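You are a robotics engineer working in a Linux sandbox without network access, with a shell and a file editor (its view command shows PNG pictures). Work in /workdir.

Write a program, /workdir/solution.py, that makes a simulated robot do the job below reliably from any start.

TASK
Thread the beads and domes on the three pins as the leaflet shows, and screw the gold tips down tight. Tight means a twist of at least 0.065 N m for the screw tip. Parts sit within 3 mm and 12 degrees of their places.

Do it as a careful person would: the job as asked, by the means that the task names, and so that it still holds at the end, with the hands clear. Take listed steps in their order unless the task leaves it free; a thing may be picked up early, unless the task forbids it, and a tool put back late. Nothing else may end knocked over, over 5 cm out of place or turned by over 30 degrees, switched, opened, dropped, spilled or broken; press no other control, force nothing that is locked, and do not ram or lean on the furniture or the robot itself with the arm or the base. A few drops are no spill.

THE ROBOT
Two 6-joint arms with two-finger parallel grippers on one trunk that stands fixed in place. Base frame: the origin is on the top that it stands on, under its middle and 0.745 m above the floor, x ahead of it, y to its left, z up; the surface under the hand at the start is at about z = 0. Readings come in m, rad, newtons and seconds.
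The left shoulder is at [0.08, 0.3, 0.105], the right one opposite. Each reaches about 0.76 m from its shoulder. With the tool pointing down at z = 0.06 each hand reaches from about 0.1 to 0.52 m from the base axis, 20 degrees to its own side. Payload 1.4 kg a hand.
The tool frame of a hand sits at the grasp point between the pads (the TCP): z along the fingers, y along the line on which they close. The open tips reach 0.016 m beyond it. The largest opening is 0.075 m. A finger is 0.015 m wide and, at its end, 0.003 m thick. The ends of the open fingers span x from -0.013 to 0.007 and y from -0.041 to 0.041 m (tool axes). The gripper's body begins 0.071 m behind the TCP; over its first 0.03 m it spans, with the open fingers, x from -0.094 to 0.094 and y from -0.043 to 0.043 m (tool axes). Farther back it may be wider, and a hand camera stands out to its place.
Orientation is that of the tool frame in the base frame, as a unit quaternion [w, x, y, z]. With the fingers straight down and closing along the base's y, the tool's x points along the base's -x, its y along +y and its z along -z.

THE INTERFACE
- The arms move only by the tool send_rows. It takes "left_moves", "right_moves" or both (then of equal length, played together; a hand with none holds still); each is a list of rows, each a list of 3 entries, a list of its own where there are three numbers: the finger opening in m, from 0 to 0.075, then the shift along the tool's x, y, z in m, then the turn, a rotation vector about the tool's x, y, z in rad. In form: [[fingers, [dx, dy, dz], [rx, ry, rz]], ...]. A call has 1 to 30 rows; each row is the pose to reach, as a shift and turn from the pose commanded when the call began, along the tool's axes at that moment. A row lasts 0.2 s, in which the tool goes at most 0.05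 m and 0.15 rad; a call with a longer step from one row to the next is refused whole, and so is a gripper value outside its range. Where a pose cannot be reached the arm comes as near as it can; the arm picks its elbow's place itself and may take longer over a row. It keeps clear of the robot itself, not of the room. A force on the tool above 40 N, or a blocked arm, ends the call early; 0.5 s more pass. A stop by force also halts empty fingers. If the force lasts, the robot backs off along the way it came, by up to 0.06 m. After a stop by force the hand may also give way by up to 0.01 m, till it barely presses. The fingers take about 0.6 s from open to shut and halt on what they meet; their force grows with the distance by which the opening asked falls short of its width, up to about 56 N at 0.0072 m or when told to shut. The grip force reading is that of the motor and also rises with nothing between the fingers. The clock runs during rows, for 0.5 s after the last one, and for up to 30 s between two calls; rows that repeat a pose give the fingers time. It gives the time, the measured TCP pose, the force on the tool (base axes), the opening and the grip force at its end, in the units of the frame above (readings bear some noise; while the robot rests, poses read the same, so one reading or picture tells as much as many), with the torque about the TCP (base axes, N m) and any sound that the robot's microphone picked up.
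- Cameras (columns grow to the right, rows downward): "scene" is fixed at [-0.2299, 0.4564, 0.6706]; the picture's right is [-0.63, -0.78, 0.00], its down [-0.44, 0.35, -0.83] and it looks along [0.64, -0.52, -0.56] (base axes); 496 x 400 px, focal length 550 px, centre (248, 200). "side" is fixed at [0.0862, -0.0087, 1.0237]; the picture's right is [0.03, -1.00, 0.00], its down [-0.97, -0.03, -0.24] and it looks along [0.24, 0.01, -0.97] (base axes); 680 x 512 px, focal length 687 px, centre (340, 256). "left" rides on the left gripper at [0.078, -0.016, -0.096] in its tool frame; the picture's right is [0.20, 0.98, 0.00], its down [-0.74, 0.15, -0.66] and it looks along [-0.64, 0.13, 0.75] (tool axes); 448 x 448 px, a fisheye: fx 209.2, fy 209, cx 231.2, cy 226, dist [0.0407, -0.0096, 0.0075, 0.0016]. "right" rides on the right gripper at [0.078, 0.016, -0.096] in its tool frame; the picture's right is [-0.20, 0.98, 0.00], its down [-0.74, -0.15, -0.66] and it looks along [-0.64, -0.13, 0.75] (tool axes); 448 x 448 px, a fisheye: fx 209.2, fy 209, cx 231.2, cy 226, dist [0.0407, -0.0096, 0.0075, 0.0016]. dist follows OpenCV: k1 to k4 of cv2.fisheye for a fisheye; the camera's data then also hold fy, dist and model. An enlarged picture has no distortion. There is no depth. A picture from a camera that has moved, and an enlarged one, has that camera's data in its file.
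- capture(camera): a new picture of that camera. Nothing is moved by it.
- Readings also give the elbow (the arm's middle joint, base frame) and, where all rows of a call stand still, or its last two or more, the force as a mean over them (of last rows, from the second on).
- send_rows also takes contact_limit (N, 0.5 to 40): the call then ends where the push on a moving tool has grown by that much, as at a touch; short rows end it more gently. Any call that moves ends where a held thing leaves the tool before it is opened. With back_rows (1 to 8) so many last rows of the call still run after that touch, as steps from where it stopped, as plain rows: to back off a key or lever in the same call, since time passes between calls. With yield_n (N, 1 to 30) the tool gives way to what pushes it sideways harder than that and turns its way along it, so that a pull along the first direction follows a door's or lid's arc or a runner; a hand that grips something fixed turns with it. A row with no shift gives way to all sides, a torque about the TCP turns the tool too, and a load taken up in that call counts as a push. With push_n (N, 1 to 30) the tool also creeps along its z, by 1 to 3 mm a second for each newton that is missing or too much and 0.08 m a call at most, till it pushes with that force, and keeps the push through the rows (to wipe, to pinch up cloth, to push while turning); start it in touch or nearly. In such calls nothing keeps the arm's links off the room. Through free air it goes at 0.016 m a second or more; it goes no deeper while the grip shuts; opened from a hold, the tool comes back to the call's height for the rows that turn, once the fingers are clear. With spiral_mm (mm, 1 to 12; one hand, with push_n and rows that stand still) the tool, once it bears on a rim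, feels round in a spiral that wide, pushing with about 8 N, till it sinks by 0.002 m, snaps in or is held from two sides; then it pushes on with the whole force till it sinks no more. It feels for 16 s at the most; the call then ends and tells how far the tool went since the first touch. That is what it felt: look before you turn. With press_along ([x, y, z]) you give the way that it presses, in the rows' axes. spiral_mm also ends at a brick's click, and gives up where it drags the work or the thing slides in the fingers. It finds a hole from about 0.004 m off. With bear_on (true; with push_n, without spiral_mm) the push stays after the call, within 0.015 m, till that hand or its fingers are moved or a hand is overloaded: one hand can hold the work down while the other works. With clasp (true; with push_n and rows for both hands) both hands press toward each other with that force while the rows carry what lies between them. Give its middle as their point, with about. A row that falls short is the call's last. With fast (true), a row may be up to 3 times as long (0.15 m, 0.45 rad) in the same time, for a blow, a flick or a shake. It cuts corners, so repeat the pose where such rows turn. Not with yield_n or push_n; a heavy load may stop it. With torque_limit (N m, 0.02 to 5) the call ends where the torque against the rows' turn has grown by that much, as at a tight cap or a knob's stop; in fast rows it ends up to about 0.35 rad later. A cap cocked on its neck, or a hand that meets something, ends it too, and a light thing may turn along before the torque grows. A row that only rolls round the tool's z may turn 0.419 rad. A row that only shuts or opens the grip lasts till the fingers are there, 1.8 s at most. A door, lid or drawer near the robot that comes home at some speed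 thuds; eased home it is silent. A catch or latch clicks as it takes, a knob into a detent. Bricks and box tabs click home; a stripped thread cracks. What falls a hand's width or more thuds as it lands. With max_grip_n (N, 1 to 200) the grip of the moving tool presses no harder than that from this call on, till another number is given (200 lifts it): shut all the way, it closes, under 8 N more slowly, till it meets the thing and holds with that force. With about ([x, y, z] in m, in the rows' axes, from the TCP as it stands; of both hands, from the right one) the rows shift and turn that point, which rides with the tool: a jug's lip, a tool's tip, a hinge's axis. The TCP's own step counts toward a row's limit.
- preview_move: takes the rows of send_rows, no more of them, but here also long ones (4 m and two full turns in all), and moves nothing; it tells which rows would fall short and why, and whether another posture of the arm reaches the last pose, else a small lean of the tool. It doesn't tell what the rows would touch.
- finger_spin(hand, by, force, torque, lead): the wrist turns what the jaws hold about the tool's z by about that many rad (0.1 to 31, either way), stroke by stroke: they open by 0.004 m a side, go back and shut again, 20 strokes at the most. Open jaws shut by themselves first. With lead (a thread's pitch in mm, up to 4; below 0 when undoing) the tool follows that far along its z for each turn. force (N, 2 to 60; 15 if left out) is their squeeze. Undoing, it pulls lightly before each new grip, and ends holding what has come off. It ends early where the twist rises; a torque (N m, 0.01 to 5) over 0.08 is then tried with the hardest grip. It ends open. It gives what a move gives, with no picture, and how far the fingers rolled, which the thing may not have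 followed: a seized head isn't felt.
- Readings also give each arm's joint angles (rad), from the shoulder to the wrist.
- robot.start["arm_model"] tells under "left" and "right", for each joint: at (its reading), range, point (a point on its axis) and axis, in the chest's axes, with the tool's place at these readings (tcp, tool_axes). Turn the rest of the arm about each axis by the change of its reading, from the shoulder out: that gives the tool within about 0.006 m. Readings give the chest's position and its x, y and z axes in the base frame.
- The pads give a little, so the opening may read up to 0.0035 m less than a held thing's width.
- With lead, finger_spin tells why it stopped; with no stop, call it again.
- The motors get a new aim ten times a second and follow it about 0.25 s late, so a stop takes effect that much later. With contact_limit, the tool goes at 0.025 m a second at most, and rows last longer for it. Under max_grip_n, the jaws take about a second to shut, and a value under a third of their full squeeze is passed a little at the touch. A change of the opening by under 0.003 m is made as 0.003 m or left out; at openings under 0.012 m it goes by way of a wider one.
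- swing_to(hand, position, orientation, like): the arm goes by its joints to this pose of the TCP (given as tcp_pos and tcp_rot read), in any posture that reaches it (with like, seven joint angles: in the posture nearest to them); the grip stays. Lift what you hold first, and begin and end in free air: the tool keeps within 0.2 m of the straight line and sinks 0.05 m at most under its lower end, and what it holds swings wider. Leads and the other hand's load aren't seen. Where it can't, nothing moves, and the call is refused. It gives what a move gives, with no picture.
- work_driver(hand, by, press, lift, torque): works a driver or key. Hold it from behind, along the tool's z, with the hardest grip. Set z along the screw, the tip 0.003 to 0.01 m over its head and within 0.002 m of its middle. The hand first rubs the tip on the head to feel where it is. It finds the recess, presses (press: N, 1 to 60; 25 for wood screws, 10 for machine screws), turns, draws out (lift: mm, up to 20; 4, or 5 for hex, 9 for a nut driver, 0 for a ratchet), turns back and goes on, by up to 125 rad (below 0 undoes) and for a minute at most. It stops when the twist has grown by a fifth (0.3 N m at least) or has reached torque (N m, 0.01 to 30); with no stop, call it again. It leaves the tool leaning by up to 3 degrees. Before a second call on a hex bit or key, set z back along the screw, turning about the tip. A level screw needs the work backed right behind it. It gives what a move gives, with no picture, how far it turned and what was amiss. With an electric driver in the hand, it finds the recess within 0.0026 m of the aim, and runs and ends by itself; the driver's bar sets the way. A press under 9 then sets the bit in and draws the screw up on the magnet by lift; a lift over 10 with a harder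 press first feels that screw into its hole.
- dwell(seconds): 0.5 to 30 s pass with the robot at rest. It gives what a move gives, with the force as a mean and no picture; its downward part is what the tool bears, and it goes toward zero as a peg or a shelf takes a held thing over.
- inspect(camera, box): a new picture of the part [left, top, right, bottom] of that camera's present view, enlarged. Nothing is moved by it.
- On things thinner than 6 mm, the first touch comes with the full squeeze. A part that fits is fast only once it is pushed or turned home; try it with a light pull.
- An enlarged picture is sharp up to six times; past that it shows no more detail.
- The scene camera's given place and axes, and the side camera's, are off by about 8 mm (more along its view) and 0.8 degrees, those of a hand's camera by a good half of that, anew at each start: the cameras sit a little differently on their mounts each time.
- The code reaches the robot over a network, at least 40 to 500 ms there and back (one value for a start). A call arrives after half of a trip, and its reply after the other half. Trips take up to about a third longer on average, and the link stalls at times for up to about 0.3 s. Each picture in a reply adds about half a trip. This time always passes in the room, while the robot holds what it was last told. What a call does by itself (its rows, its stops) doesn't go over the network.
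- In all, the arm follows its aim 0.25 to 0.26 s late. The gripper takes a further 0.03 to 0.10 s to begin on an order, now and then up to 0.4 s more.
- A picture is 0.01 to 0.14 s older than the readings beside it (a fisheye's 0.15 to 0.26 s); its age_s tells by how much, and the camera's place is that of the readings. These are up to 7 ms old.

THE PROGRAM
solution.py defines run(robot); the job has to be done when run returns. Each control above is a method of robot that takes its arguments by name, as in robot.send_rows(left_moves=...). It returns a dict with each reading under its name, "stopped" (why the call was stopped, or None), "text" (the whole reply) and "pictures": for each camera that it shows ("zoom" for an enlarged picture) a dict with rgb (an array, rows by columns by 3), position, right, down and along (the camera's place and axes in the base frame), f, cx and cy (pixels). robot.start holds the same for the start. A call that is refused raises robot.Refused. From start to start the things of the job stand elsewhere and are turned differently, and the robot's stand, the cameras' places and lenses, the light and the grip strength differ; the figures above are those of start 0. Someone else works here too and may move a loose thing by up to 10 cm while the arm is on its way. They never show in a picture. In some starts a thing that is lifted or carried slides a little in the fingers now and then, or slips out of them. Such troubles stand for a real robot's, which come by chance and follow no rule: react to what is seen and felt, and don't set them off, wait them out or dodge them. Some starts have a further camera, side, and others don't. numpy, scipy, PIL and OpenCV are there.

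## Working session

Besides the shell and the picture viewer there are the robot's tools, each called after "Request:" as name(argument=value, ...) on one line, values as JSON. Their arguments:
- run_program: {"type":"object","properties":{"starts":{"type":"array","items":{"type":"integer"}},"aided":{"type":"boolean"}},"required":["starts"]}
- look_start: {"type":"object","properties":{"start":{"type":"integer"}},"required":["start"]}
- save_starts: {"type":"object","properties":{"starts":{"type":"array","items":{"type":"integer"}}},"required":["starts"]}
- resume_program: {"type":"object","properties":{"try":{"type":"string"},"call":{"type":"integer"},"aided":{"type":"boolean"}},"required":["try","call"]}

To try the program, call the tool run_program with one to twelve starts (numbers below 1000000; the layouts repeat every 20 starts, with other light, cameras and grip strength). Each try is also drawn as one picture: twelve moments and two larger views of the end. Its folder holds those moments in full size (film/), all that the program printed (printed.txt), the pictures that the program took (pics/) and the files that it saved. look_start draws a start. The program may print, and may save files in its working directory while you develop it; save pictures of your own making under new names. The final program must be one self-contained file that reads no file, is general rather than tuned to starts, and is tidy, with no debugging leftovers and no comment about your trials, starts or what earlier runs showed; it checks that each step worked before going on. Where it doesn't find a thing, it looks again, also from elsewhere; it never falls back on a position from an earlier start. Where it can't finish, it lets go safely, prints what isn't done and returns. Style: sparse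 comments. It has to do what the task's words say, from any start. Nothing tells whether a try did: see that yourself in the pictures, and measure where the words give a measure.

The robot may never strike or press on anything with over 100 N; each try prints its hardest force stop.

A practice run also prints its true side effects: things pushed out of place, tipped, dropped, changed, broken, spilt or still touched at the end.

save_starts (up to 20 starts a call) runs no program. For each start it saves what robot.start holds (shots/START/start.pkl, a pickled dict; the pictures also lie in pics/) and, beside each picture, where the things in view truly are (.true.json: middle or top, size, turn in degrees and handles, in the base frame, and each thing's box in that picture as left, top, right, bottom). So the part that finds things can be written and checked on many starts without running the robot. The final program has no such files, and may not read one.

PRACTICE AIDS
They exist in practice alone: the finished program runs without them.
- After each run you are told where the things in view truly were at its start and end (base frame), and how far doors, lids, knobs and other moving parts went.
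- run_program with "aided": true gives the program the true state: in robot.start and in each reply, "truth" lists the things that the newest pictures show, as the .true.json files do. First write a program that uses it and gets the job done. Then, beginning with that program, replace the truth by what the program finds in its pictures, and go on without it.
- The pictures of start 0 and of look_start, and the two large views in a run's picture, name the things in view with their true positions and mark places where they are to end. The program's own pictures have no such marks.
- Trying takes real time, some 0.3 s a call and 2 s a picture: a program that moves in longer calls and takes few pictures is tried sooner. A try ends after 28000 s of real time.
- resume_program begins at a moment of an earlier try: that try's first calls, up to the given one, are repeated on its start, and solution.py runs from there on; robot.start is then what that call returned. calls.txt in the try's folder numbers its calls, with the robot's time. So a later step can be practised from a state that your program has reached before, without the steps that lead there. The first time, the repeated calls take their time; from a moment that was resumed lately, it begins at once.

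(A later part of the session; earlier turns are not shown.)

Request:
run_program(starts=[717544,657891,233992,967913,31794,465615,287376,204338,125027,119240,657939,347017])

```text
start 717544: the program ran to its end; ended at 1263 s after 674 calls; force stops 0; side effects: none; picture: runs/027_start717544/film.png
truly, at the start (base frame, m): spacer bead middle [0.255, 0.079, 0.023], turned -96.0 degrees; silk bead middle [0.314, 0.073, 0.028], turned -96.0 degrees; small dome middle [0.385, 0.075, 0.027], turned -96.0 degrees; spacer bead middle [0.26, 0.124, 0.023], turned -96.0 degrees; silk bead middle [0.319, 0.117, 0.028], turned -96.0 degrees; small dome middle [0.358, -0.174, 0.027], turned -96.0 degrees; spacer bead middle [0.265, 0.169, 0.023], turned -96.0 degrees; silk bead middle [0.284, -0.201, 0.028], turned -96.0 degrees; pearl bead middle [0.279, -0.246, 0.026], turned -96.0 degrees; silk bead middle [0.289, -0.156, 0.028], turned -96.0 degrees; spacer bead middle [0.23, -0.15, 0.023], turned -96.0 degrees; large dome middle [0.392, 0.139, 0.028], turned -96.0 degrees; screw tip middle [0.351, -0.233, 0.03], turned -96.0 degrees; screw tip middle [0.346, -0.278, 0.03], turned -96.0 degrees; screw tip middle [0.22, -0.239, 0.03], turned -96.0 degrees; orange t-shirt middle [0.363, 0.394, 0.032], its own corners (two of the hem, then the upper outer ends) [[0.283, 0.398, 0.001], [0.356, 0.398, 0.001], [0.401, 0.29, 0.001], [0.317, 0.476, 0.001]], the middle of its top edge [0.443, 0.362, 0.005], 20% lying open
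truly, at the end (base frame, m): spacer bead middle [0.297, 0.003, 0.05], turned 42.0 degrees; silk bead middle [0.297, 0.003, 0.063], turned 169.0 degrees; small dome middle [0.297, 0.003, 0.079], turned 79.0 degrees; spacer bead middle [0.291, -0.041, 0.05], turned -106.0 degrees; silk bead middle [0.292, -0.041, 0.093], turned -103.0 degrees; small dome middle [0.287, -0.086, 0.079], turned -33.0 degrees; spacer bead middle [0.292, -0.041, 0.105], turned -81.0 degrees; silk bead middle [0.292, -0.042, 0.063], turned -96.0 degrees; pearl bead middle [0.292, -0.041, 0.078], turned -35.0 degrees; silk bead middle [0.287, -0.086, 0.063], turned -59.0 degrees; spacer bead middle [0.287, -0.086, 0.05], turned -58.0 degrees; large dome middle [0.292, -0.041, 0.119], turned -165.0 degrees; screw tip middle [0.287, -0.086, 0.098], turned -82.0 degrees; screw tip middle [0.292, -0.041, 0.139], turned -111.0 degrees; screw tip middle [0.297, 0.004, 0.098], turned -52.0 degrees; orange t-shirt middle [0.363, 0.394, 0.032], its own corners (two of the hem, then the upper outer ends) [[0.283, 0.398, 0.001], [0.356, 0.398, 0.001], [0.401, 0.29, 0.001], [0.317, 0.476, 0.001]], the middle of its top edge [0.443, 0.362, 0.005], 20% lying open

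start 657891: the program ran to its end; ended at 1318 s after 657 calls; force stops 0; side effects: none; picture: runs/027_start657891/film.png
truly, at the start (base frame, m): spacer bead middle [0.215, 0.099, 0.023], turned -91.0 degrees; silk bead middle [0.275, 0.098, 0.028], turned -91.0 degrees; small dome middle [0.345, 0.106, 0.027], turned -91.0 degrees; spacer bead middle [0.216, 0.144, 0.023], turned -91.0 degrees; silk bead middle [0.276, 0.143, 0.028], turned -91.0 degrees; small dome middle [0.339, -0.144, 0.027], turned -91.0 degrees; spacer bead middle [0.217, 0.189, 0.023], turned -91.0 degrees; silk bead middle [0.268, -0.177, 0.028], turned -91.0 degrees; pearl bead middle [0.267, -0.222, 0.026], turned -91.0 degrees; silk bead middle [0.269, -0.132, 0.028], turned -91.0 degrees; spacer bead middle [0.209, -0.131, 0.023], turned -91.0 degrees; large dome middle [0.347, 0.171, 0.028], turned -91.0 degrees; screw tip middle [0.337, -0.204, 0.03], turned -91.0 degrees; screw tip middle [0.336, -0.249, 0.03], turned -91.0 degrees; screw tip middle [0.207, -0.221, 0.03], turned -91.0 degrees; orange t-shirt middle [0.296, 0.422, 0.032], its own corners (two of the hem, then the upper outer ends) [[0.217, 0.419, 0.001], [0.289, 0.426, 0.001], [0.342, 0.322, 0.001], [0.243, 0.5, 0.001]], the middle of its top edge [0.379, 0.397, 0.005], 20% lying open
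truly, at the end (base frame, m): spacer bead middle [0.264, 0.028, 0.05], turned 53.0 degrees; silk bead middle [0.264, 0.028, 0.063], turned 119.0 degrees; small dome middle [0.264, 0.028, 0.079], turned -29.0 degrees; spacer bead middle [0.262, -0.017, 0.05], turned -139.0 degrees; silk bead middle [0.262, -0.017, 0.093], turned -117.0 degrees; small dome middle [0.26, -0.062, 0.079], turned -73.0 degrees; spacer bead middle [0.262, -0.017, 0.105], turned -160.0 degrees; silk bead middle [0.262, -0.017, 0.063], turned -80.0 degrees; pearl bead middle [0.262, -0.017, 0.078], turned -48.0 degrees; silk bead middle [0.26, -0.062, 0.063], turned -81.0 degrees; spacer bead middle [0.26, -0.062, 0.05], turned -118.0 degrees; large dome middle [0.262, -0.017, 0.119], turned -37.0 degrees; screw tip middle [0.261, -0.062, 0.098], turned -76.0 degrees; screw tip middle [0.262, -0.017, 0.139], turned -93.0 degrees; screw tip middle [0.264, 0.028, 0.098], turned -52.0 degrees; orange t-shirt middle [0.296, 0.422, 0.032], its own corners (two of the hem, then the upper outer ends) [[0.217, 0.419, 0.001], [0.289, 0.426, 0.001], [0.342, 0.322, 0.001], [0.243, 0.5, 0.001]], the middle of its top edge [0.379, 0.397, 0.005], 20% lying open

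start 233992: the program ran to its end; ended at 1556 s after 689 calls; force stops 0; side effects: none; picture: runs/027_start233992/film.png
truly, at the start (base frame, m): spacer bead middle [0.223, 0.11, 0.023], turned -95.0 degrees; silk bead middle [0.282, 0.104, 0.028], turned -95.0 degrees; small dome middle [0.353, 0.108, 0.027], turned -95.0 degrees; spacer bead middle [0.227, 0.155, 0.023], turned -95.0 degrees; silk bead middle [0.287, 0.149, 0.028], turned -95.0 degrees; small dome middle [0.33, -0.141, 0.027], turned -95.0 degrees; spacer bead middle [0.231, 0.199, 0.023], turned -95.0 degrees; silk bead middle [0.257, -0.17, 0.028], turned -95.0 degrees; pearl bead middle [0.253, -0.214, 0.026], turned -95.0 degrees; silk bead middle [0.261, -0.125, 0.028], turned -95.0 degrees; spacer bead middle [0.201, -0.119, 0.023], turned -95.0 degrees; large dome middle [0.359, 0.172, 0.028], turned -95.0 degrees; screw tip middle [0.324, -0.201, 0.03], turned -95.0 degrees; screw tip middle [0.32, -0.246, 0.03], turned -95.0 degrees; screw tip middle [0.193, -0.209, 0.03], turned -95.0 degrees; orange t-shirt middle [0.326, 0.426, 0.032], its own corners (two of the hem, then the upper outer ends) [[0.246, 0.429, 0.001], [0.319, 0.43, 0.001], [0.365, 0.323, 0.001], [0.278, 0.508, 0.001]], the middle of its top edge [0.407, 0.396, 0.005], 20% lying open
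truly, at the end (base frame, m): spacer bead middle [0.267, 0.036, 0.05], turned 104.0 degrees; silk bead middle [0.267, 0.036, 0.063], turned 172.0 degrees; small dome middle [0.267, 0.036, 0.079], turned 151.0 degrees; spacer bead middle [0.262, -0.009, 0.05], turned -141.0 degrees; silk bead middle [0.262, -0.009, 0.093], turned -116.0 degrees; small dome middle [0.258, -0.054, 0.079], turned -50.0 degrees; spacer bead middle [0.262, -0.009, 0.105], turned -163.0 degrees; silk bead middle [0.262, -0.009, 0.063], turned -82.0 degrees; pearl bead middle [0.262, -0.009, 0.078], turned -36.0 degrees; silk bead middle [0.258, -0.054, 0.063], turned -73.0 degrees; spacer bead middle [0.257, -0.054, 0.05], turned -71.0 degrees; large dome middle [0.262, -0.009, 0.119], turned 138.0 degrees; screw tip middle [0.257, -0.054, 0.098], turned -80.0 degrees; screw tip middle [0.262, -0.009, 0.139], turned -108.0 degrees; screw tip middle [0.266, 0.036, 0.098], turned -58.0 degrees; orange t-shirt middle [0.326, 0.426, 0.032], its own corners (two of the hem, then the upper outer ends) [[0.246, 0.429, 0.001], [0.319, 0.43, 0.001], [0.365, 0.323, 0.001], [0.278, 0.508, 0.001]], the middle of its top edge [0.407, 0.396, 0.005], 20% lying open

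start 967913: the program ran to its end; ended at 1379 s after 648 calls; force stops 0; side effects: none; picture: runs/027_start967913/film.png
truly, at the start (base frame, m): spacer bead middle [0.199, 0.069, 0.023], turned -87.0 degrees; silk bead middle [0.258, 0.072, 0.028], turned -87.0 degrees; small dome middle [0.328, 0.087, 0.027], turned -87.0 degrees; spacer bead middle [0.196, 0.114, 0.023], turned -87.0 degrees; silk bead middle [0.256, 0.117, 0.028], turned -87.0 degrees; small dome middle [0.343, -0.163, 0.027], turned -87.0 degrees; spacer bead middle [0.193, 0.159, 0.023], turned -87.0 degrees; silk bead middle [0.275, -0.202, 0.028], turned -87.0 degrees; pearl bead middle [0.277, -0.247, 0.026], turned -87.0 degrees; silk bead middle [0.272, -0.157, 0.028], turned -87.0 degrees; spacer bead middle [0.212, -0.161, 0.023], turned -87.0 degrees; large dome middle [0.324, 0.151, 0.028], turned -87.0 degrees; screw tip middle [0.346, -0.223, 0.03], turned -87.0 degrees; screw tip middle [0.349, -0.268, 0.03], turned -87.0 degrees; screw tip middle [0.218, -0.251, 0.03], turned -87.0 degrees; orange t-shirt middle [0.252, 0.397, 0.032], its own corners (two of the hem, then the upper outer ends) [[0.173, 0.388, 0.001], [0.245, 0.4, 0.001], [0.307, 0.301, 0.001], [0.193, 0.471, 0.001]], the middle of its top edge [0.337, 0.379, 0.005], 20% lying open
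truly, at the end (base frame, m): spacer bead middle [0.253, 0.002, 0.05], turned -63.0 degrees; silk bead middle [0.253, 0.002, 0.063], turned -58.0 degrees; small dome middle [0.253, 0.002, 0.079], turned 1.0 degrees; spacer bead middle [0.255, -0.042, 0.05], turned -108.0 degrees; silk bead middle [0.256, -0.043, 0.093], turned -107.0 degrees; small dome middle [0.257, -0.087, 0.079], turned -69.0 degrees; spacer bead middle [0.256, -0.043, 0.105], turned -145.0 degrees; silk bead middle [0.255, -0.042, 0.063], turned -76.0 degrees; pearl bead middle [0.256, -0.043, 0.078], turned -36.0 degrees; silk bead middle [0.257, -0.088, 0.063], turned -76.0 degrees; spacer bead middle [0.257, -0.088, 0.05], turned -40.0 degrees; large dome middle [0.256, -0.043, 0.119], turned -106.0 degrees; screw tip middle [0.258, -0.088, 0.098], turned -70.0 degrees; screw tip middle [0.255, -0.043, 0.139], turned -85.0 degrees; screw tip middle [0.253, 0.002, 0.098], turned -21.0 degrees; orange t-shirt middle [0.252, 0.397, 0.032], its own corners (two of the hem, then the upper outer ends) [[0.173, 0.388, 0.001], [0.245, 0.4, 0.001], [0.307, 0.301, 0.001], [0.193, 0.471, 0.001]], the middle of its top edge [0.337, 0.379, 0.005], 20% lying open

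start 31794: the program ran to its end; ended at 1484 s after 793 calls; force stops 0; side effects: none; picture: runs/027_start31794/film.png
truly, at the start (base frame, m): spacer bead middle [0.21, 0.083, 0.023], turned -86.0 degrees; silk bead middle [0.27, 0.087, 0.028], turned -86.0 degrees; small dome middle [0.339, 0.102, 0.027], turned -86.0 degrees; spacer bead middle [0.207, 0.128, 0.023], turned -86.0 degrees; silk bead middle [0.267, 0.132, 0.028], turned -86.0 degrees; small dome middle [0.357, -0.147, 0.027], turned -86.0 degrees; spacer bead middle [0.204, 0.173, 0.023], turned -86.0 degrees; silk bead middle [0.289, -0.187, 0.028], turned -86.0 degrees; pearl bead middle [0.292, -0.232, 0.026], turned -86.0 degrees; silk bead middle [0.286, -0.142, 0.028], turned -86.0 degrees; spacer bead middle [0.226, -0.146, 0.023], turned -86.0 degrees; large dome middle [0.335, 0.167, 0.028], turned -86.0 degrees; screw tip middle [0.361, -0.207, 0.03], turned -86.0 degrees; screw tip middle [0.364, -0.252, 0.03], turned -86.0 degrees; screw tip middle [0.232, -0.236, 0.03], turned -86.0 degrees; orange t-shirt middle [0.261, 0.412, 0.032], its own corners (two of the hem, then the upper outer ends) [[0.182, 0.402, 0.001], [0.254, 0.415, 0.001], [0.317, 0.317, 0.001], [0.201, 0.485, 0.001]], the middle of its top edge [0.346, 0.395, 0.005], 20% lying open
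truly, at the end (base frame, m): spacer bead middle [0.265, 0.016, 0.05], turned 38.0 degrees; silk bead middle [0.265, 0.016, 0.063], turned 86.0 degrees; small dome middle [0.265, 0.016, 0.079], turned -80.0 degrees; spacer bead middle [0.268, -0.029, 0.05], turned -99.0 degrees; silk bead middle [0.268, -0.029, 0.093], turned -99.0 degrees; small dome middle [0.271, -0.074, 0.079], turned -68.0 degrees; spacer bead middle [0.269, -0.029, 0.105], turned -127.0 degrees; silk bead middle [0.268, -0.029, 0.063], turned -136.0 degrees; pearl bead middle [0.268, -0.028, 0.078], turned -53.0 degrees; silk bead middle [0.271, -0.074, 0.063], turned -76.0 degrees; spacer bead middle [0.271, -0.074, 0.05], turned -54.0 degrees; large dome middle [0.269, -0.029, 0.119], turned -1.0 degrees; screw tip middle [0.271, -0.074, 0.098], turned -73.0 degrees; screw tip middle [0.268, -0.029, 0.139], turned -83.0 degrees; screw tip middle [0.265, 0.016, 0.098], turned -20.0 degrees; orange t-shirt middle [0.261, 0.412, 0.032], its own corners (two of the hem, then the upper outer ends) [[0.182, 0.402, 0.001], [0.254, 0.415, 0.001], [0.317, 0.317, 0.001], [0.201, 0.485, 0.001]], the middle of its top edge [0.346, 0.395, 0.005], 20% lying open

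start 465615: the program ran to its end; ended at 1338 s after 698 calls; force stops 0; side effects: none; picture: runs/027_start465615/film.png
truly, at the start (base frame, m): spacer bead middle [0.238, 0.081, 0.023], turned -88.0 degrees; silk bead middle [0.298, 0.083, 0.028], turned -88.0 degrees; small dome middle [0.368, 0.095, 0.027], turned -88.0 degrees; spacer bead middle [0.237, 0.126, 0.023], turned -88.0 degrees; silk bead middle [0.296, 0.128, 0.028], turned -88.0 degrees; small dome middle [0.375, -0.155, 0.027], turned -88.0 degrees; spacer bead middle [0.235, 0.171, 0.023], turned -88.0 degrees; silk bead middle [0.306, -0.192, 0.028], turned -88.0 degrees; pearl bead middle [0.308, -0.237, 0.026], turned -88.0 degrees; silk bead middle [0.305, -0.147, 0.028], turned -88.0 degrees; spacer bead middle [0.245, -0.149, 0.023], turned -88.0 degrees; large dome middle [0.366, 0.16, 0.028], turned -88.0 degrees; screw tip middle [0.377, -0.215, 0.03], turned -88.0 degrees; screw tip middle [0.378, -0.26, 0.03], turned -88.0 degrees; screw tip middle [0.248, -0.239, 0.03], turned -88.0 degrees; orange t-shirt middle [0.301, 0.407, 0.032], its own corners (two of the hem, then the upper outer ends) [[0.222, 0.401, 0.001], [0.294, 0.411, 0.001], [0.353, 0.31, 0.001], [0.244, 0.483, 0.001]], the middle of its top edge [0.385, 0.387, 0.005], 20% lying open
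truly, at the end (base frame, m): spacer bead middle [0.29, 0.013, 0.05], turned 90.0 degrees; silk bead middle [0.29, 0.013, 0.063], turned 146.0 degrees; small dome middle [0.29, 0.013, 0.079], turned -171.0 degrees; spacer bead middle [0.292, -0.033, 0.05], turned -93.0 degrees; silk bead middle [0.292, -0.033, 0.093], turned -88.0 degrees; small dome middle [0.292, -0.077, 0.079], turned -27.0 degrees; spacer bead middle [0.292, -0.033, 0.105], turned -102.0 degrees; silk bead middle [0.291, -0.033, 0.063], turned -59.0 degrees; pearl bead middle [0.291, -0.033, 0.078], turned -49.0 degrees; silk bead middle [0.293, -0.077, 0.063], turned 77.0 degrees; spacer bead middle [0.293, -0.077, 0.05], turned 19.0 degrees; large dome middle [0.292, -0.032, 0.119], turned -115.0 degrees; screw tip middle [0.29, 0.013, 0.098], turned -67.0 degrees; screw tip middle [0.291, -0.032, 0.139], turned -102.0 degrees; screw tip middle [0.292, -0.077, 0.098], turned -63.0 degrees; orange t-shirt middle [0.301, 0.407, 0.032], its own corners (two of the hem, then the upper outer ends) [[0.222, 0.401, 0.001], [0.294, 0.411, 0.001], [0.353, 0.31, 0.001], [0.244, 0.483, 0.001]], the middle of its top edge [0.385, 0.387, 0.005], 20% lying open

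start 287376: the program ran to its end; ended at 1268 s after 675 calls; force stops 0; side effects: none; picture: runs/027_start287376/film.png
truly, at the start (base frame, m): spacer bead middle [0.24, 0.095, 0.023], turned -84.0 degrees; silk bead middle [0.299, 0.101, 0.028], turned -84.0 degrees; small dome middle [0.368, 0.118, 0.027], turned -84.0 degrees; spacer bead middle [0.235, 0.14, 0.023], turned -84.0 degrees; silk bead middle [0.295, 0.146, 0.028], turned -84.0 degrees; small dome middle [0.393, -0.131, 0.027], turned -84.0 degrees; spacer bead middle [0.231, 0.184, 0.023], turned -84.0 degrees; silk bead middle [0.327, -0.173, 0.028], turned -84.0 degrees; pearl bead middle [0.331, -0.218, 0.026], turned -84.0 degrees; silk bead middle [0.322, -0.128, 0.028], turned -84.0 degrees; spacer bead middle [0.262, -0.134, 0.023], turned -84.0 degrees; large dome middle [0.362, 0.182, 0.028], turned -84.0 degrees; screw tip middle [0.399, -0.191, 0.03], turned -84.0 degrees; screw tip middle [0.403, -0.236, 0.03], turned -84.0 degrees; screw tip middle [0.271, -0.224, 0.03], turned -84.0 degrees; orange t-shirt middle [0.28, 0.425, 0.032], its own corners (two of the hem, then the upper outer ends) [[0.202, 0.412, 0.001], [0.273, 0.428, 0.001], [0.339, 0.332, 0.001], [0.218, 0.496, 0.001]], the middle of its top edge [0.366, 0.411, 0.005], 20% lying open
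truly, at the end (base frame, m): spacer bead middle [0.297, 0.03, 0.05], turned -34.0 degrees; silk bead middle [0.297, 0.03, 0.063], turned -9.0 degrees; small dome middle [0.297, 0.03, 0.079], turned 63.0 degrees; spacer bead middle [0.301, -0.015, 0.05], turned -97.0 degrees; silk bead middle [0.301, -0.015, 0.093], turned -102.0 degrees; small dome middle [0.305, -0.06, 0.079], turned 0.0 degrees; spacer bead middle [0.301, -0.015, 0.105], turned -130.0 degrees; silk bead middle [0.301, -0.015, 0.063], turned -72.0 degrees; pearl bead middle [0.3, -0.015, 0.078], turned -35.0 degrees; silk bead middle [0.305, -0.06, 0.063], turned -47.0 degrees; spacer bead middle [0.305, -0.06, 0.05], turned -60.0 degrees; large dome middle [0.301, -0.015, 0.119], turned -76.0 degrees; screw tip middle [0.297, 0.03, 0.098], turned -68.0 degrees; screw tip middle [0.301, -0.015, 0.139], turned -91.0 degrees; screw tip middle [0.305, -0.06, 0.098], turned -82.0 degrees; orange t-shirt middle [0.28, 0.425, 0.032], its own corners (two of the hem, then the upper outer ends) [[0.202, 0.412, 0.001], [0.273, 0.428, 0.001], [0.339, 0.332, 0.001], [0.218, 0.496, 0.001]], the middle of its top edge [0.366, 0.411, 0.005], 20% lying open

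start 204338: the program ran to its end; ended at 1229 s after 622 calls; force stops 0; side effects: none; picture: runs/027_start204338/film.png
truly, at the start (base frame, m): spacer bead middle [0.269, 0.051, 0.023], turned -89.0 degrees; silk bead middle [0.329, 0.052, 0.028], turned -89.0 degrees; small dome middle [0.399, 0.064, 0.027], turned -89.0 degrees; spacer bead middle [0.268, 0.096, 0.023], turned -89.0 degrees; silk bead middle [0.328, 0.097, 0.028], turned -89.0 degrees; small dome middle [0.405, -0.186, 0.027], turned -89.0 degrees; spacer bead middle [0.267, 0.141, 0.023], turned -89.0 degrees; silk bead middle [0.335, -0.222, 0.028], turned -89.0 degrees; pearl bead middle [0.336, -0.267, 0.026], turned -89.0 degrees; silk bead middle [0.334, -0.177, 0.028], turned -89.0 degrees; spacer bead middle [0.274, -0.179, 0.023], turned -89.0 degrees; large dome middle [0.398, 0.129, 0.028], turned -89.0 degrees; screw tip middle [0.406, -0.246, 0.03], turned -89.0 degrees; screw tip middle [0.407, -0.291, 0.03], turned -89.0 degrees; screw tip middle [0.276, -0.269, 0.03], turned -89.0 degrees; orange t-shirt middle [0.335, 0.377, 0.032], its own corners (two of the hem, then the upper outer ends) [[0.256, 0.371, 0.001], [0.328, 0.381, 0.001], [0.386, 0.279, 0.001], [0.279, 0.453, 0.001]], the middle of its top edge [0.419, 0.356, 0.005], 20% lying open
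truly, at the end (base frame, m): spacer bead middle [0.321, -0.019, 0.05], turned 5.0 degrees; silk bead middle [0.321, -0.019, 0.063], turned 47.0 degrees; small dome middle [0.321, -0.019, 0.079], turned -153.0 degrees; spacer bead middle [0.322, -0.063, 0.05], turned -102.0 degrees; silk bead middle [0.322, -0.064, 0.093], turned -105.0 degrees; small dome middle [0.323, -0.109, 0.079], turned 84.0 degrees; spacer bead middle [0.322, -0.064, 0.105], turned -98.0 degrees; silk bead middle [0.322, -0.064, 0.063], turned -68.0 degrees; pearl bead middle [0.322, -0.063, 0.078], turned -50.0 degrees; silk bead middle [0.323, -0.109, 0.063], turned -10.0 degrees; spacer bead middle [0.323, -0.109, 0.05], turned -34.0 degrees; large dome middle [0.322, -0.063, 0.119], turned 132.0 degrees; screw tip middle [0.321, -0.018, 0.098], turned -79.0 degrees; screw tip middle [0.322, -0.063, 0.139], turned -99.0 degrees; screw tip middle [0.323, -0.108, 0.098], turned -69.0 degrees; orange t-shirt middle [0.335, 0.377, 0.032], its own corners (two of the hem, then the upper outer ends) [[0.256, 0.371, 0.001], [0.328, 0.381, 0.001], [0.386, 0.279, 0.001], [0.279, 0.453, 0.001]], the middle of its top edge [0.419, 0.356, 0.005], 20% lying open

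start 125027: the program ran to its end; ended at 1338 s after 615 calls; force stops 0; side effects: none; picture: runs/027_start125027/film.png
truly, at the start (base frame, m): spacer bead middle [0.187, 0.088, 0.023], turned -93.0 degrees; silk bead middle [0.247, 0.085, 0.028], turned -93.0 degrees; small dome middle [0.318, 0.092, 0.027], turned -93.0 degrees; spacer bead middle [0.189, 0.133, 0.023], turned -93.0 degrees; silk bead middle [0.249, 0.13, 0.028], turned -93.0 degrees; small dome middle [0.306, -0.158, 0.027], turned -93.0 degrees; spacer bead middle [0.192, 0.178, 0.023], turned -93.0 degrees; silk bead middle [0.234, -0.19, 0.028], turned -93.0 degrees; pearl bead middle [0.232, -0.235, 0.026], turned -93.0 degrees; silk bead middle [0.236, -0.145, 0.028], turned -93.0 degrees; spacer bead middle [0.176, -0.142, 0.023], turned -93.0 degrees; large dome middle [0.321, 0.157, 0.028], turned -93.0 degrees; screw tip middle [0.303, -0.218, 0.03], turned -93.0 degrees; screw tip middle [0.3, -0.263, 0.03], turned -93.0 degrees; screw tip middle [0.172, -0.232, 0.03], turned -93.0 degrees; orange t-shirt middle [0.276, 0.408, 0.032], its own corners (two of the hem, then the upper outer ends) [[0.197, 0.408, 0.001], [0.269, 0.412, 0.001], [0.32, 0.307, 0.001], [0.225, 0.488, 0.001]], the middle of its top edge [0.358, 0.382, 0.005], 20% lying open
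truly, at the end (base frame, m): spacer bead middle [0.234, 0.015, 0.05], turned 23.0 degrees; silk bead middle [0.235, 0.015, 0.063], turned 103.0 degrees; small dome middle [0.235, 0.015, 0.079], turned -42.0 degrees; spacer bead middle [0.232, -0.03, 0.05], turned -151.0 degrees; silk bead middle [0.232, -0.03, 0.093], turned -100.0 degrees; small dome middle [0.229, -0.075, 0.079], turned -70.0 degrees; spacer bead middle [0.232, -0.03, 0.105], turned -160.0 degrees; silk bead middle [0.232, -0.029, 0.063], turned -45.0 degrees; pearl bead middle [0.232, -0.03, 0.078], turned -15.0 degrees; silk bead middle [0.229, -0.075, 0.063], turned -63.0 degrees; spacer bead middle [0.229, -0.075, 0.05], turned -36.0 degrees; large dome middle [0.232, -0.03, 0.119], turned -85.0 degrees; screw tip middle [0.229, -0.075, 0.098], turned -73.0 degrees; screw tip middle [0.234, 0.015, 0.098], turned -66.0 degrees; screw tip middle [0.232, -0.03, 0.139], turned -67.0 degrees; orange t-shirt middle [0.276, 0.408, 0.032], its own corners (two of the hem, then the upper outer ends) [[0.197, 0.408, 0.001], [0.269, 0.412, 0.001], [0.32, 0.307, 0.001], [0.225, 0.488, 0.001]], the middle of its top edge [0.358, 0.382, 0.005], 20% lying open

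start 119240: the program ran to its end; ended at 1314 s after 730 calls; force stops 0; side effects: none; picture: runs/027_start119240/film.png
truly, at the start (base frame, m): spacer bead middle [0.298, 0.088, 0.023], turned -86.0 degrees; silk bead middle [0.357, 0.092, 0.028], turned -86.0 degrees; small dome middle [0.427, 0.107, 0.027], turned -86.0 degrees; spacer bead middle [0.294, 0.133, 0.023], turned -86.0 degrees; silk bead middle [0.354, 0.137, 0.028], turned -86.0 degrees; small dome middle [0.444, -0.142, 0.027], turned -86.0 degrees; spacer bead middle [0.291, 0.178, 0.023], turned -86.0 degrees; silk bead middle [0.377, -0.182, 0.028], turned -86.0 degrees; pearl bead middle [0.38, -0.227, 0.026], turned -86.0 degrees; silk bead middle [0.374, -0.137, 0.028], turned -86.0 degrees; spacer bead middle [0.314, -0.142, 0.023], turned -86.0 degrees; large dome middle [0.422, 0.172, 0.028], turned -86.0 degrees; screw tip middle [0.449, -0.202, 0.03], turned -86.0 degrees; screw tip middle [0.452, -0.247, 0.03], turned -86.0 degrees; screw tip middle [0.32, -0.231, 0.03], turned -86.0 degrees; orange t-shirt middle [0.347, 0.417, 0.032], its own corners (two of the hem, then the upper outer ends) [[0.269, 0.407, 0.001], [0.34, 0.42, 0.001], [0.403, 0.322, 0.001], [0.287, 0.489, 0.001]], the middle of its top edge [0.433, 0.4, 0.005], 20% lying open
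truly, at the end (base frame, m): spacer bead middle [0.353, 0.021, 0.05], turned 139.0 degrees; silk bead middle [0.353, 0.021, 0.063], turned -109.0 degrees; small dome middle [0.353, 0.021, 0.079], turned -90.0 degrees; spacer bead middle [0.356, -0.024, 0.05], turned -95.0 degrees; silk bead middle [0.355, -0.024, 0.093], turned -89.0 degrees; small dome middle [0.359, -0.068, 0.079], turned -33.0 degrees; spacer bead middle [0.356, -0.024, 0.105], turned -79.0 degrees; silk bead middle [0.356, -0.024, 0.063], turned -55.0 degrees; pearl bead middle [0.356, -0.024, 0.078], turned -46.0 degrees; silk bead middle [0.359, -0.069, 0.063], turned -144.0 degrees; spacer bead middle [0.359, -0.069, 0.05], turned 127.0 degrees; large dome middle [0.355, -0.024, 0.119], turned -131.0 degrees; screw tip middle [0.353, 0.021, 0.098], turned -70.0 degrees; screw tip middle [0.356, -0.024, 0.139], turned -96.0 degrees; screw tip middle [0.359, -0.069, 0.098], turned -85.0 degrees; orange t-shirt middle [0.347, 0.417, 0.032], its own corners (two of the hem, then the upper outer ends) [[0.269, 0.407, 0.001], [0.34, 0.42, 0.001], [0.403, 0.322, 0.001], [0.287, 0.489, 0.001]], the middle of its top edge [0.433, 0.4, 0.005], 20% lying open

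start 657939: the program ran to its end; ended at 1168 s after 653 calls; force stops 0; side effects: lb bar tipped; picture: runs/027_start657939/film.png
truly, at the start (base frame, m): spacer bead middle [0.277, 0.134, 0.023], turned -84.0 degrees; silk bead middle [0.337, 0.14, 0.028], turned -84.0 degrees; small dome middle [0.406, 0.157, 0.027], turned -84.0 degrees; spacer bead middle [0.273, 0.178, 0.023], turned -84.0 degrees; silk bead middle [0.332, 0.184, 0.028], turned -84.0 degrees; small dome middle [0.43, -0.092, 0.027], turned -84.0 degrees; spacer bead middle [0.268, 0.223, 0.023], turned -84.0 degrees; silk bead middle [0.364, -0.134, 0.028], turned -84.0 degrees; pearl bead middle [0.369, -0.179, 0.026], turned -84.0 degrees; silk bead middle [0.36, -0.089, 0.028], turned -84.0 degrees; spacer bead middle [0.3, -0.095, 0.023], turned -84.0 degrees; large dome middle [0.399, 0.221, 0.028], turned -84.0 degrees; screw tip middle [0.436, -0.152, 0.03], turned -84.0 degrees; screw tip middle [0.441, -0.197, 0.03], turned -84.0 degrees; screw tip middle [0.309, -0.185, 0.03], turned -84.0 degrees; orange t-shirt middle [0.318, 0.464, 0.032], its own corners (two of the hem, then the upper outer ends) [[0.239, 0.451, 0.001], [0.311, 0.467, 0.001], [0.376, 0.37, 0.001], [0.256, 0.535, 0.001]], the middle of its top edge [0.403, 0.449, 0.005], 20% lying open
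truly, at the end (base frame, m): spacer bead middle [0.363, 0.082, 0.05], turned 116.0 degrees; silk bead middle [0.375, 0.087, 0.048], turned 87.0 degrees; small dome middle [0.389, 0.094, 0.045], turned 38.0 degrees; spacer bead middle [0.383, 0.042, 0.042], turned -70.0 degrees; silk bead middle [0.425, 0.062, 0.032], turned -82.0 degrees; small dome middle [0.422, 0.012, 0.03], turned 105.0 degrees; spacer bead middle [0.437, 0.066, 0.03], turned -60.0 degrees; silk bead middle [0.394, 0.047, 0.04], turned -65.0 degrees; pearl bead middle [0.41, 0.055, 0.036], turned -82.0 degrees; silk bead middle [0.408, 0.005, 0.033], turned 140.0 degrees; spacer bead middle [0.397, 0.0, 0.035], turned -103.0 degrees; large dome middle [0.449, 0.072, 0.028], turned -58.0 degrees; screw tip middle [0.406, 0.101, 0.041], turned -68.0 degrees; screw tip middle [0.441, -0.197, 0.03], turned -88.0 degrees; screw tip middle [0.439, 0.019, 0.026], turned -67.0 degrees; orange t-shirt middle [0.318, 0.464, 0.032], its own corners (two of the hem, then the upper outer ends) [[0.239, 0.451, 0.001], [0.311, 0.467, 0.001], [0.376, 0.37, 0.001], [0.256, 0.535, 0.001]], the middle of its top edge [0.403, 0.449, 0.005], 20% lying open
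Gave up: the right hand has lost sight of the kit. Not done: screw tip on the middle pin

start 347017: the program ran to its end; ended at 1374 s after 622 calls; force stops 0; side effects: none; picture: runs/027_start347017/film.png
truly, at the start (base frame, m): spacer bead middle [0.278, 0.234, 0.023], turned -85.0 degrees; silk bead middle [0.338, 0.24, 0.028], turned -85.0 degrees; small dome middle [0.407, 0.257, 0.027], turned -85.0 degrees; spacer bead middle [0.274, 0.279, 0.023], turned -85.0 degrees; silk bead middle [0.334, 0.285, 0.028], turned -85.0 degrees; small dome middle [0.43, 0.008, 0.027], turned -85.0 degrees; spacer bead middle [0.27, 0.324, 0.023], turned -85.0 degrees; silk bead middle [0.364, -0.034, 0.028], turned -85.0 degrees; pearl bead middle [0.368, -0.078, 0.026], turned -85.0 degrees; silk bead middle [0.36, 0.011, 0.028], turned -85.0 degrees; spacer bead middle [0.3, 0.005, 0.023], turned -85.0 degrees; large dome middle [0.4, 0.321, 0.028], turned -85.0 degrees; screw tip middle [0.436, -0.052, 0.03], turned -85.0 degrees; screw tip middle [0.44, -0.097, 0.03], turned -85.0 degrees; screw tip middle [0.309, -0.084, 0.03], turned -85.0 degrees; lumba bar middle [0.339, 0.125, 0.076], turned -85.0 degrees
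truly, at the end (base frame, m): spacer bead middle [0.335, 0.17, 0.05], turned -107.0 degrees; silk bead middle [0.335, 0.17, 0.063], turned -99.0 degrees; small dome middle [0.335, 0.17, 0.079], turned -104.0 degrees; spacer bead middle [0.339, 0.125, 0.05], turned -132.0 degrees; silk bead middle [0.339, 0.125, 0.093], turned -105.0 degrees; small dome middle [0.342, 0.081, 0.079], turned -100.0 degrees; spacer bead middle [0.339, 0.125, 0.105], turned -154.0 degrees; silk bead middle [0.339, 0.126, 0.063], turned -74.0 degrees; pearl bead middle [0.339, 0.125, 0.078], turned -68.0 degrees; silk bead middle [0.343, 0.081, 0.063], turned -91.0 degrees; spacer bead middle [0.342, 0.08, 0.05], turned -57.0 degrees; large dome middle [0.339, 0.125, 0.119], turned -118.0 degrees; screw tip middle [0.335, 0.17, 0.098], turned -89.0 degrees; screw tip middle [0.339, 0.125, 0.139], turned -115.0 degrees; screw tip middle [0.343, 0.08, 0.098], turned -94.0 degrees; orange t-shirt middle [0.32, 0.564, 0.032], its own corners (two of the hem, then the upper outer ends) [[0.242, 0.552, 0.001], [0.313, 0.567, 0.001], [0.378, 0.471, 0.001], [0.258, 0.636, 0.001]], the middle of its top edge [0.406, 0.55, 0.005], 20% lying open
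```

```bash
cd /workdir; ls; ls runs/027_start657939; cat runs/027_start657939/printed.txt; wc -l runs/027_start657939/calls.txt; ls runs/027_start657939/pics | tail -40; ls runs/027_start657939/film
```

```text
dev
old
pics
runs
shots
solution.py
src
start0
viz
calls.txt
film
film.png
pics
printed.txt
solution.py
Gave up: the right hand has lost sight of the kit. Not done: screw tip on the middle pin
653 runs/027_start657939/calls.txt
666_right.json
666_right.png
668_zoom.json
668_zoom.png
670_right.json
670_right.png
672_zoom.json
672_zoom.png
673_right.json
673_right.png
677_right.json
677_right.png
679_zoom.json
679_zoom.png
682_right.json
682_right.png
683_right.json
683_right.png
685_zoom.json
685_zoom.png
686_right.json
686_right.png
690_right.json
690_right.png
692_zoom.json
692_zoom.png
694_right.json
694_right.png
695_right.json
695_right.png
697_zoom.json
697_zoom.png
698_right.json
698_right.png
702_right.json
702_right.png
704_right.json
704_right.png
707_right.json
707_right.png
00_0s.png
01_38s.png
02_75s.png
03_129s.png
04_181s.png
05_258s.png
06_366s.png
07_520s.png
08_682s.png
09_850s.png
10_998s.png
11_1168s.png
```

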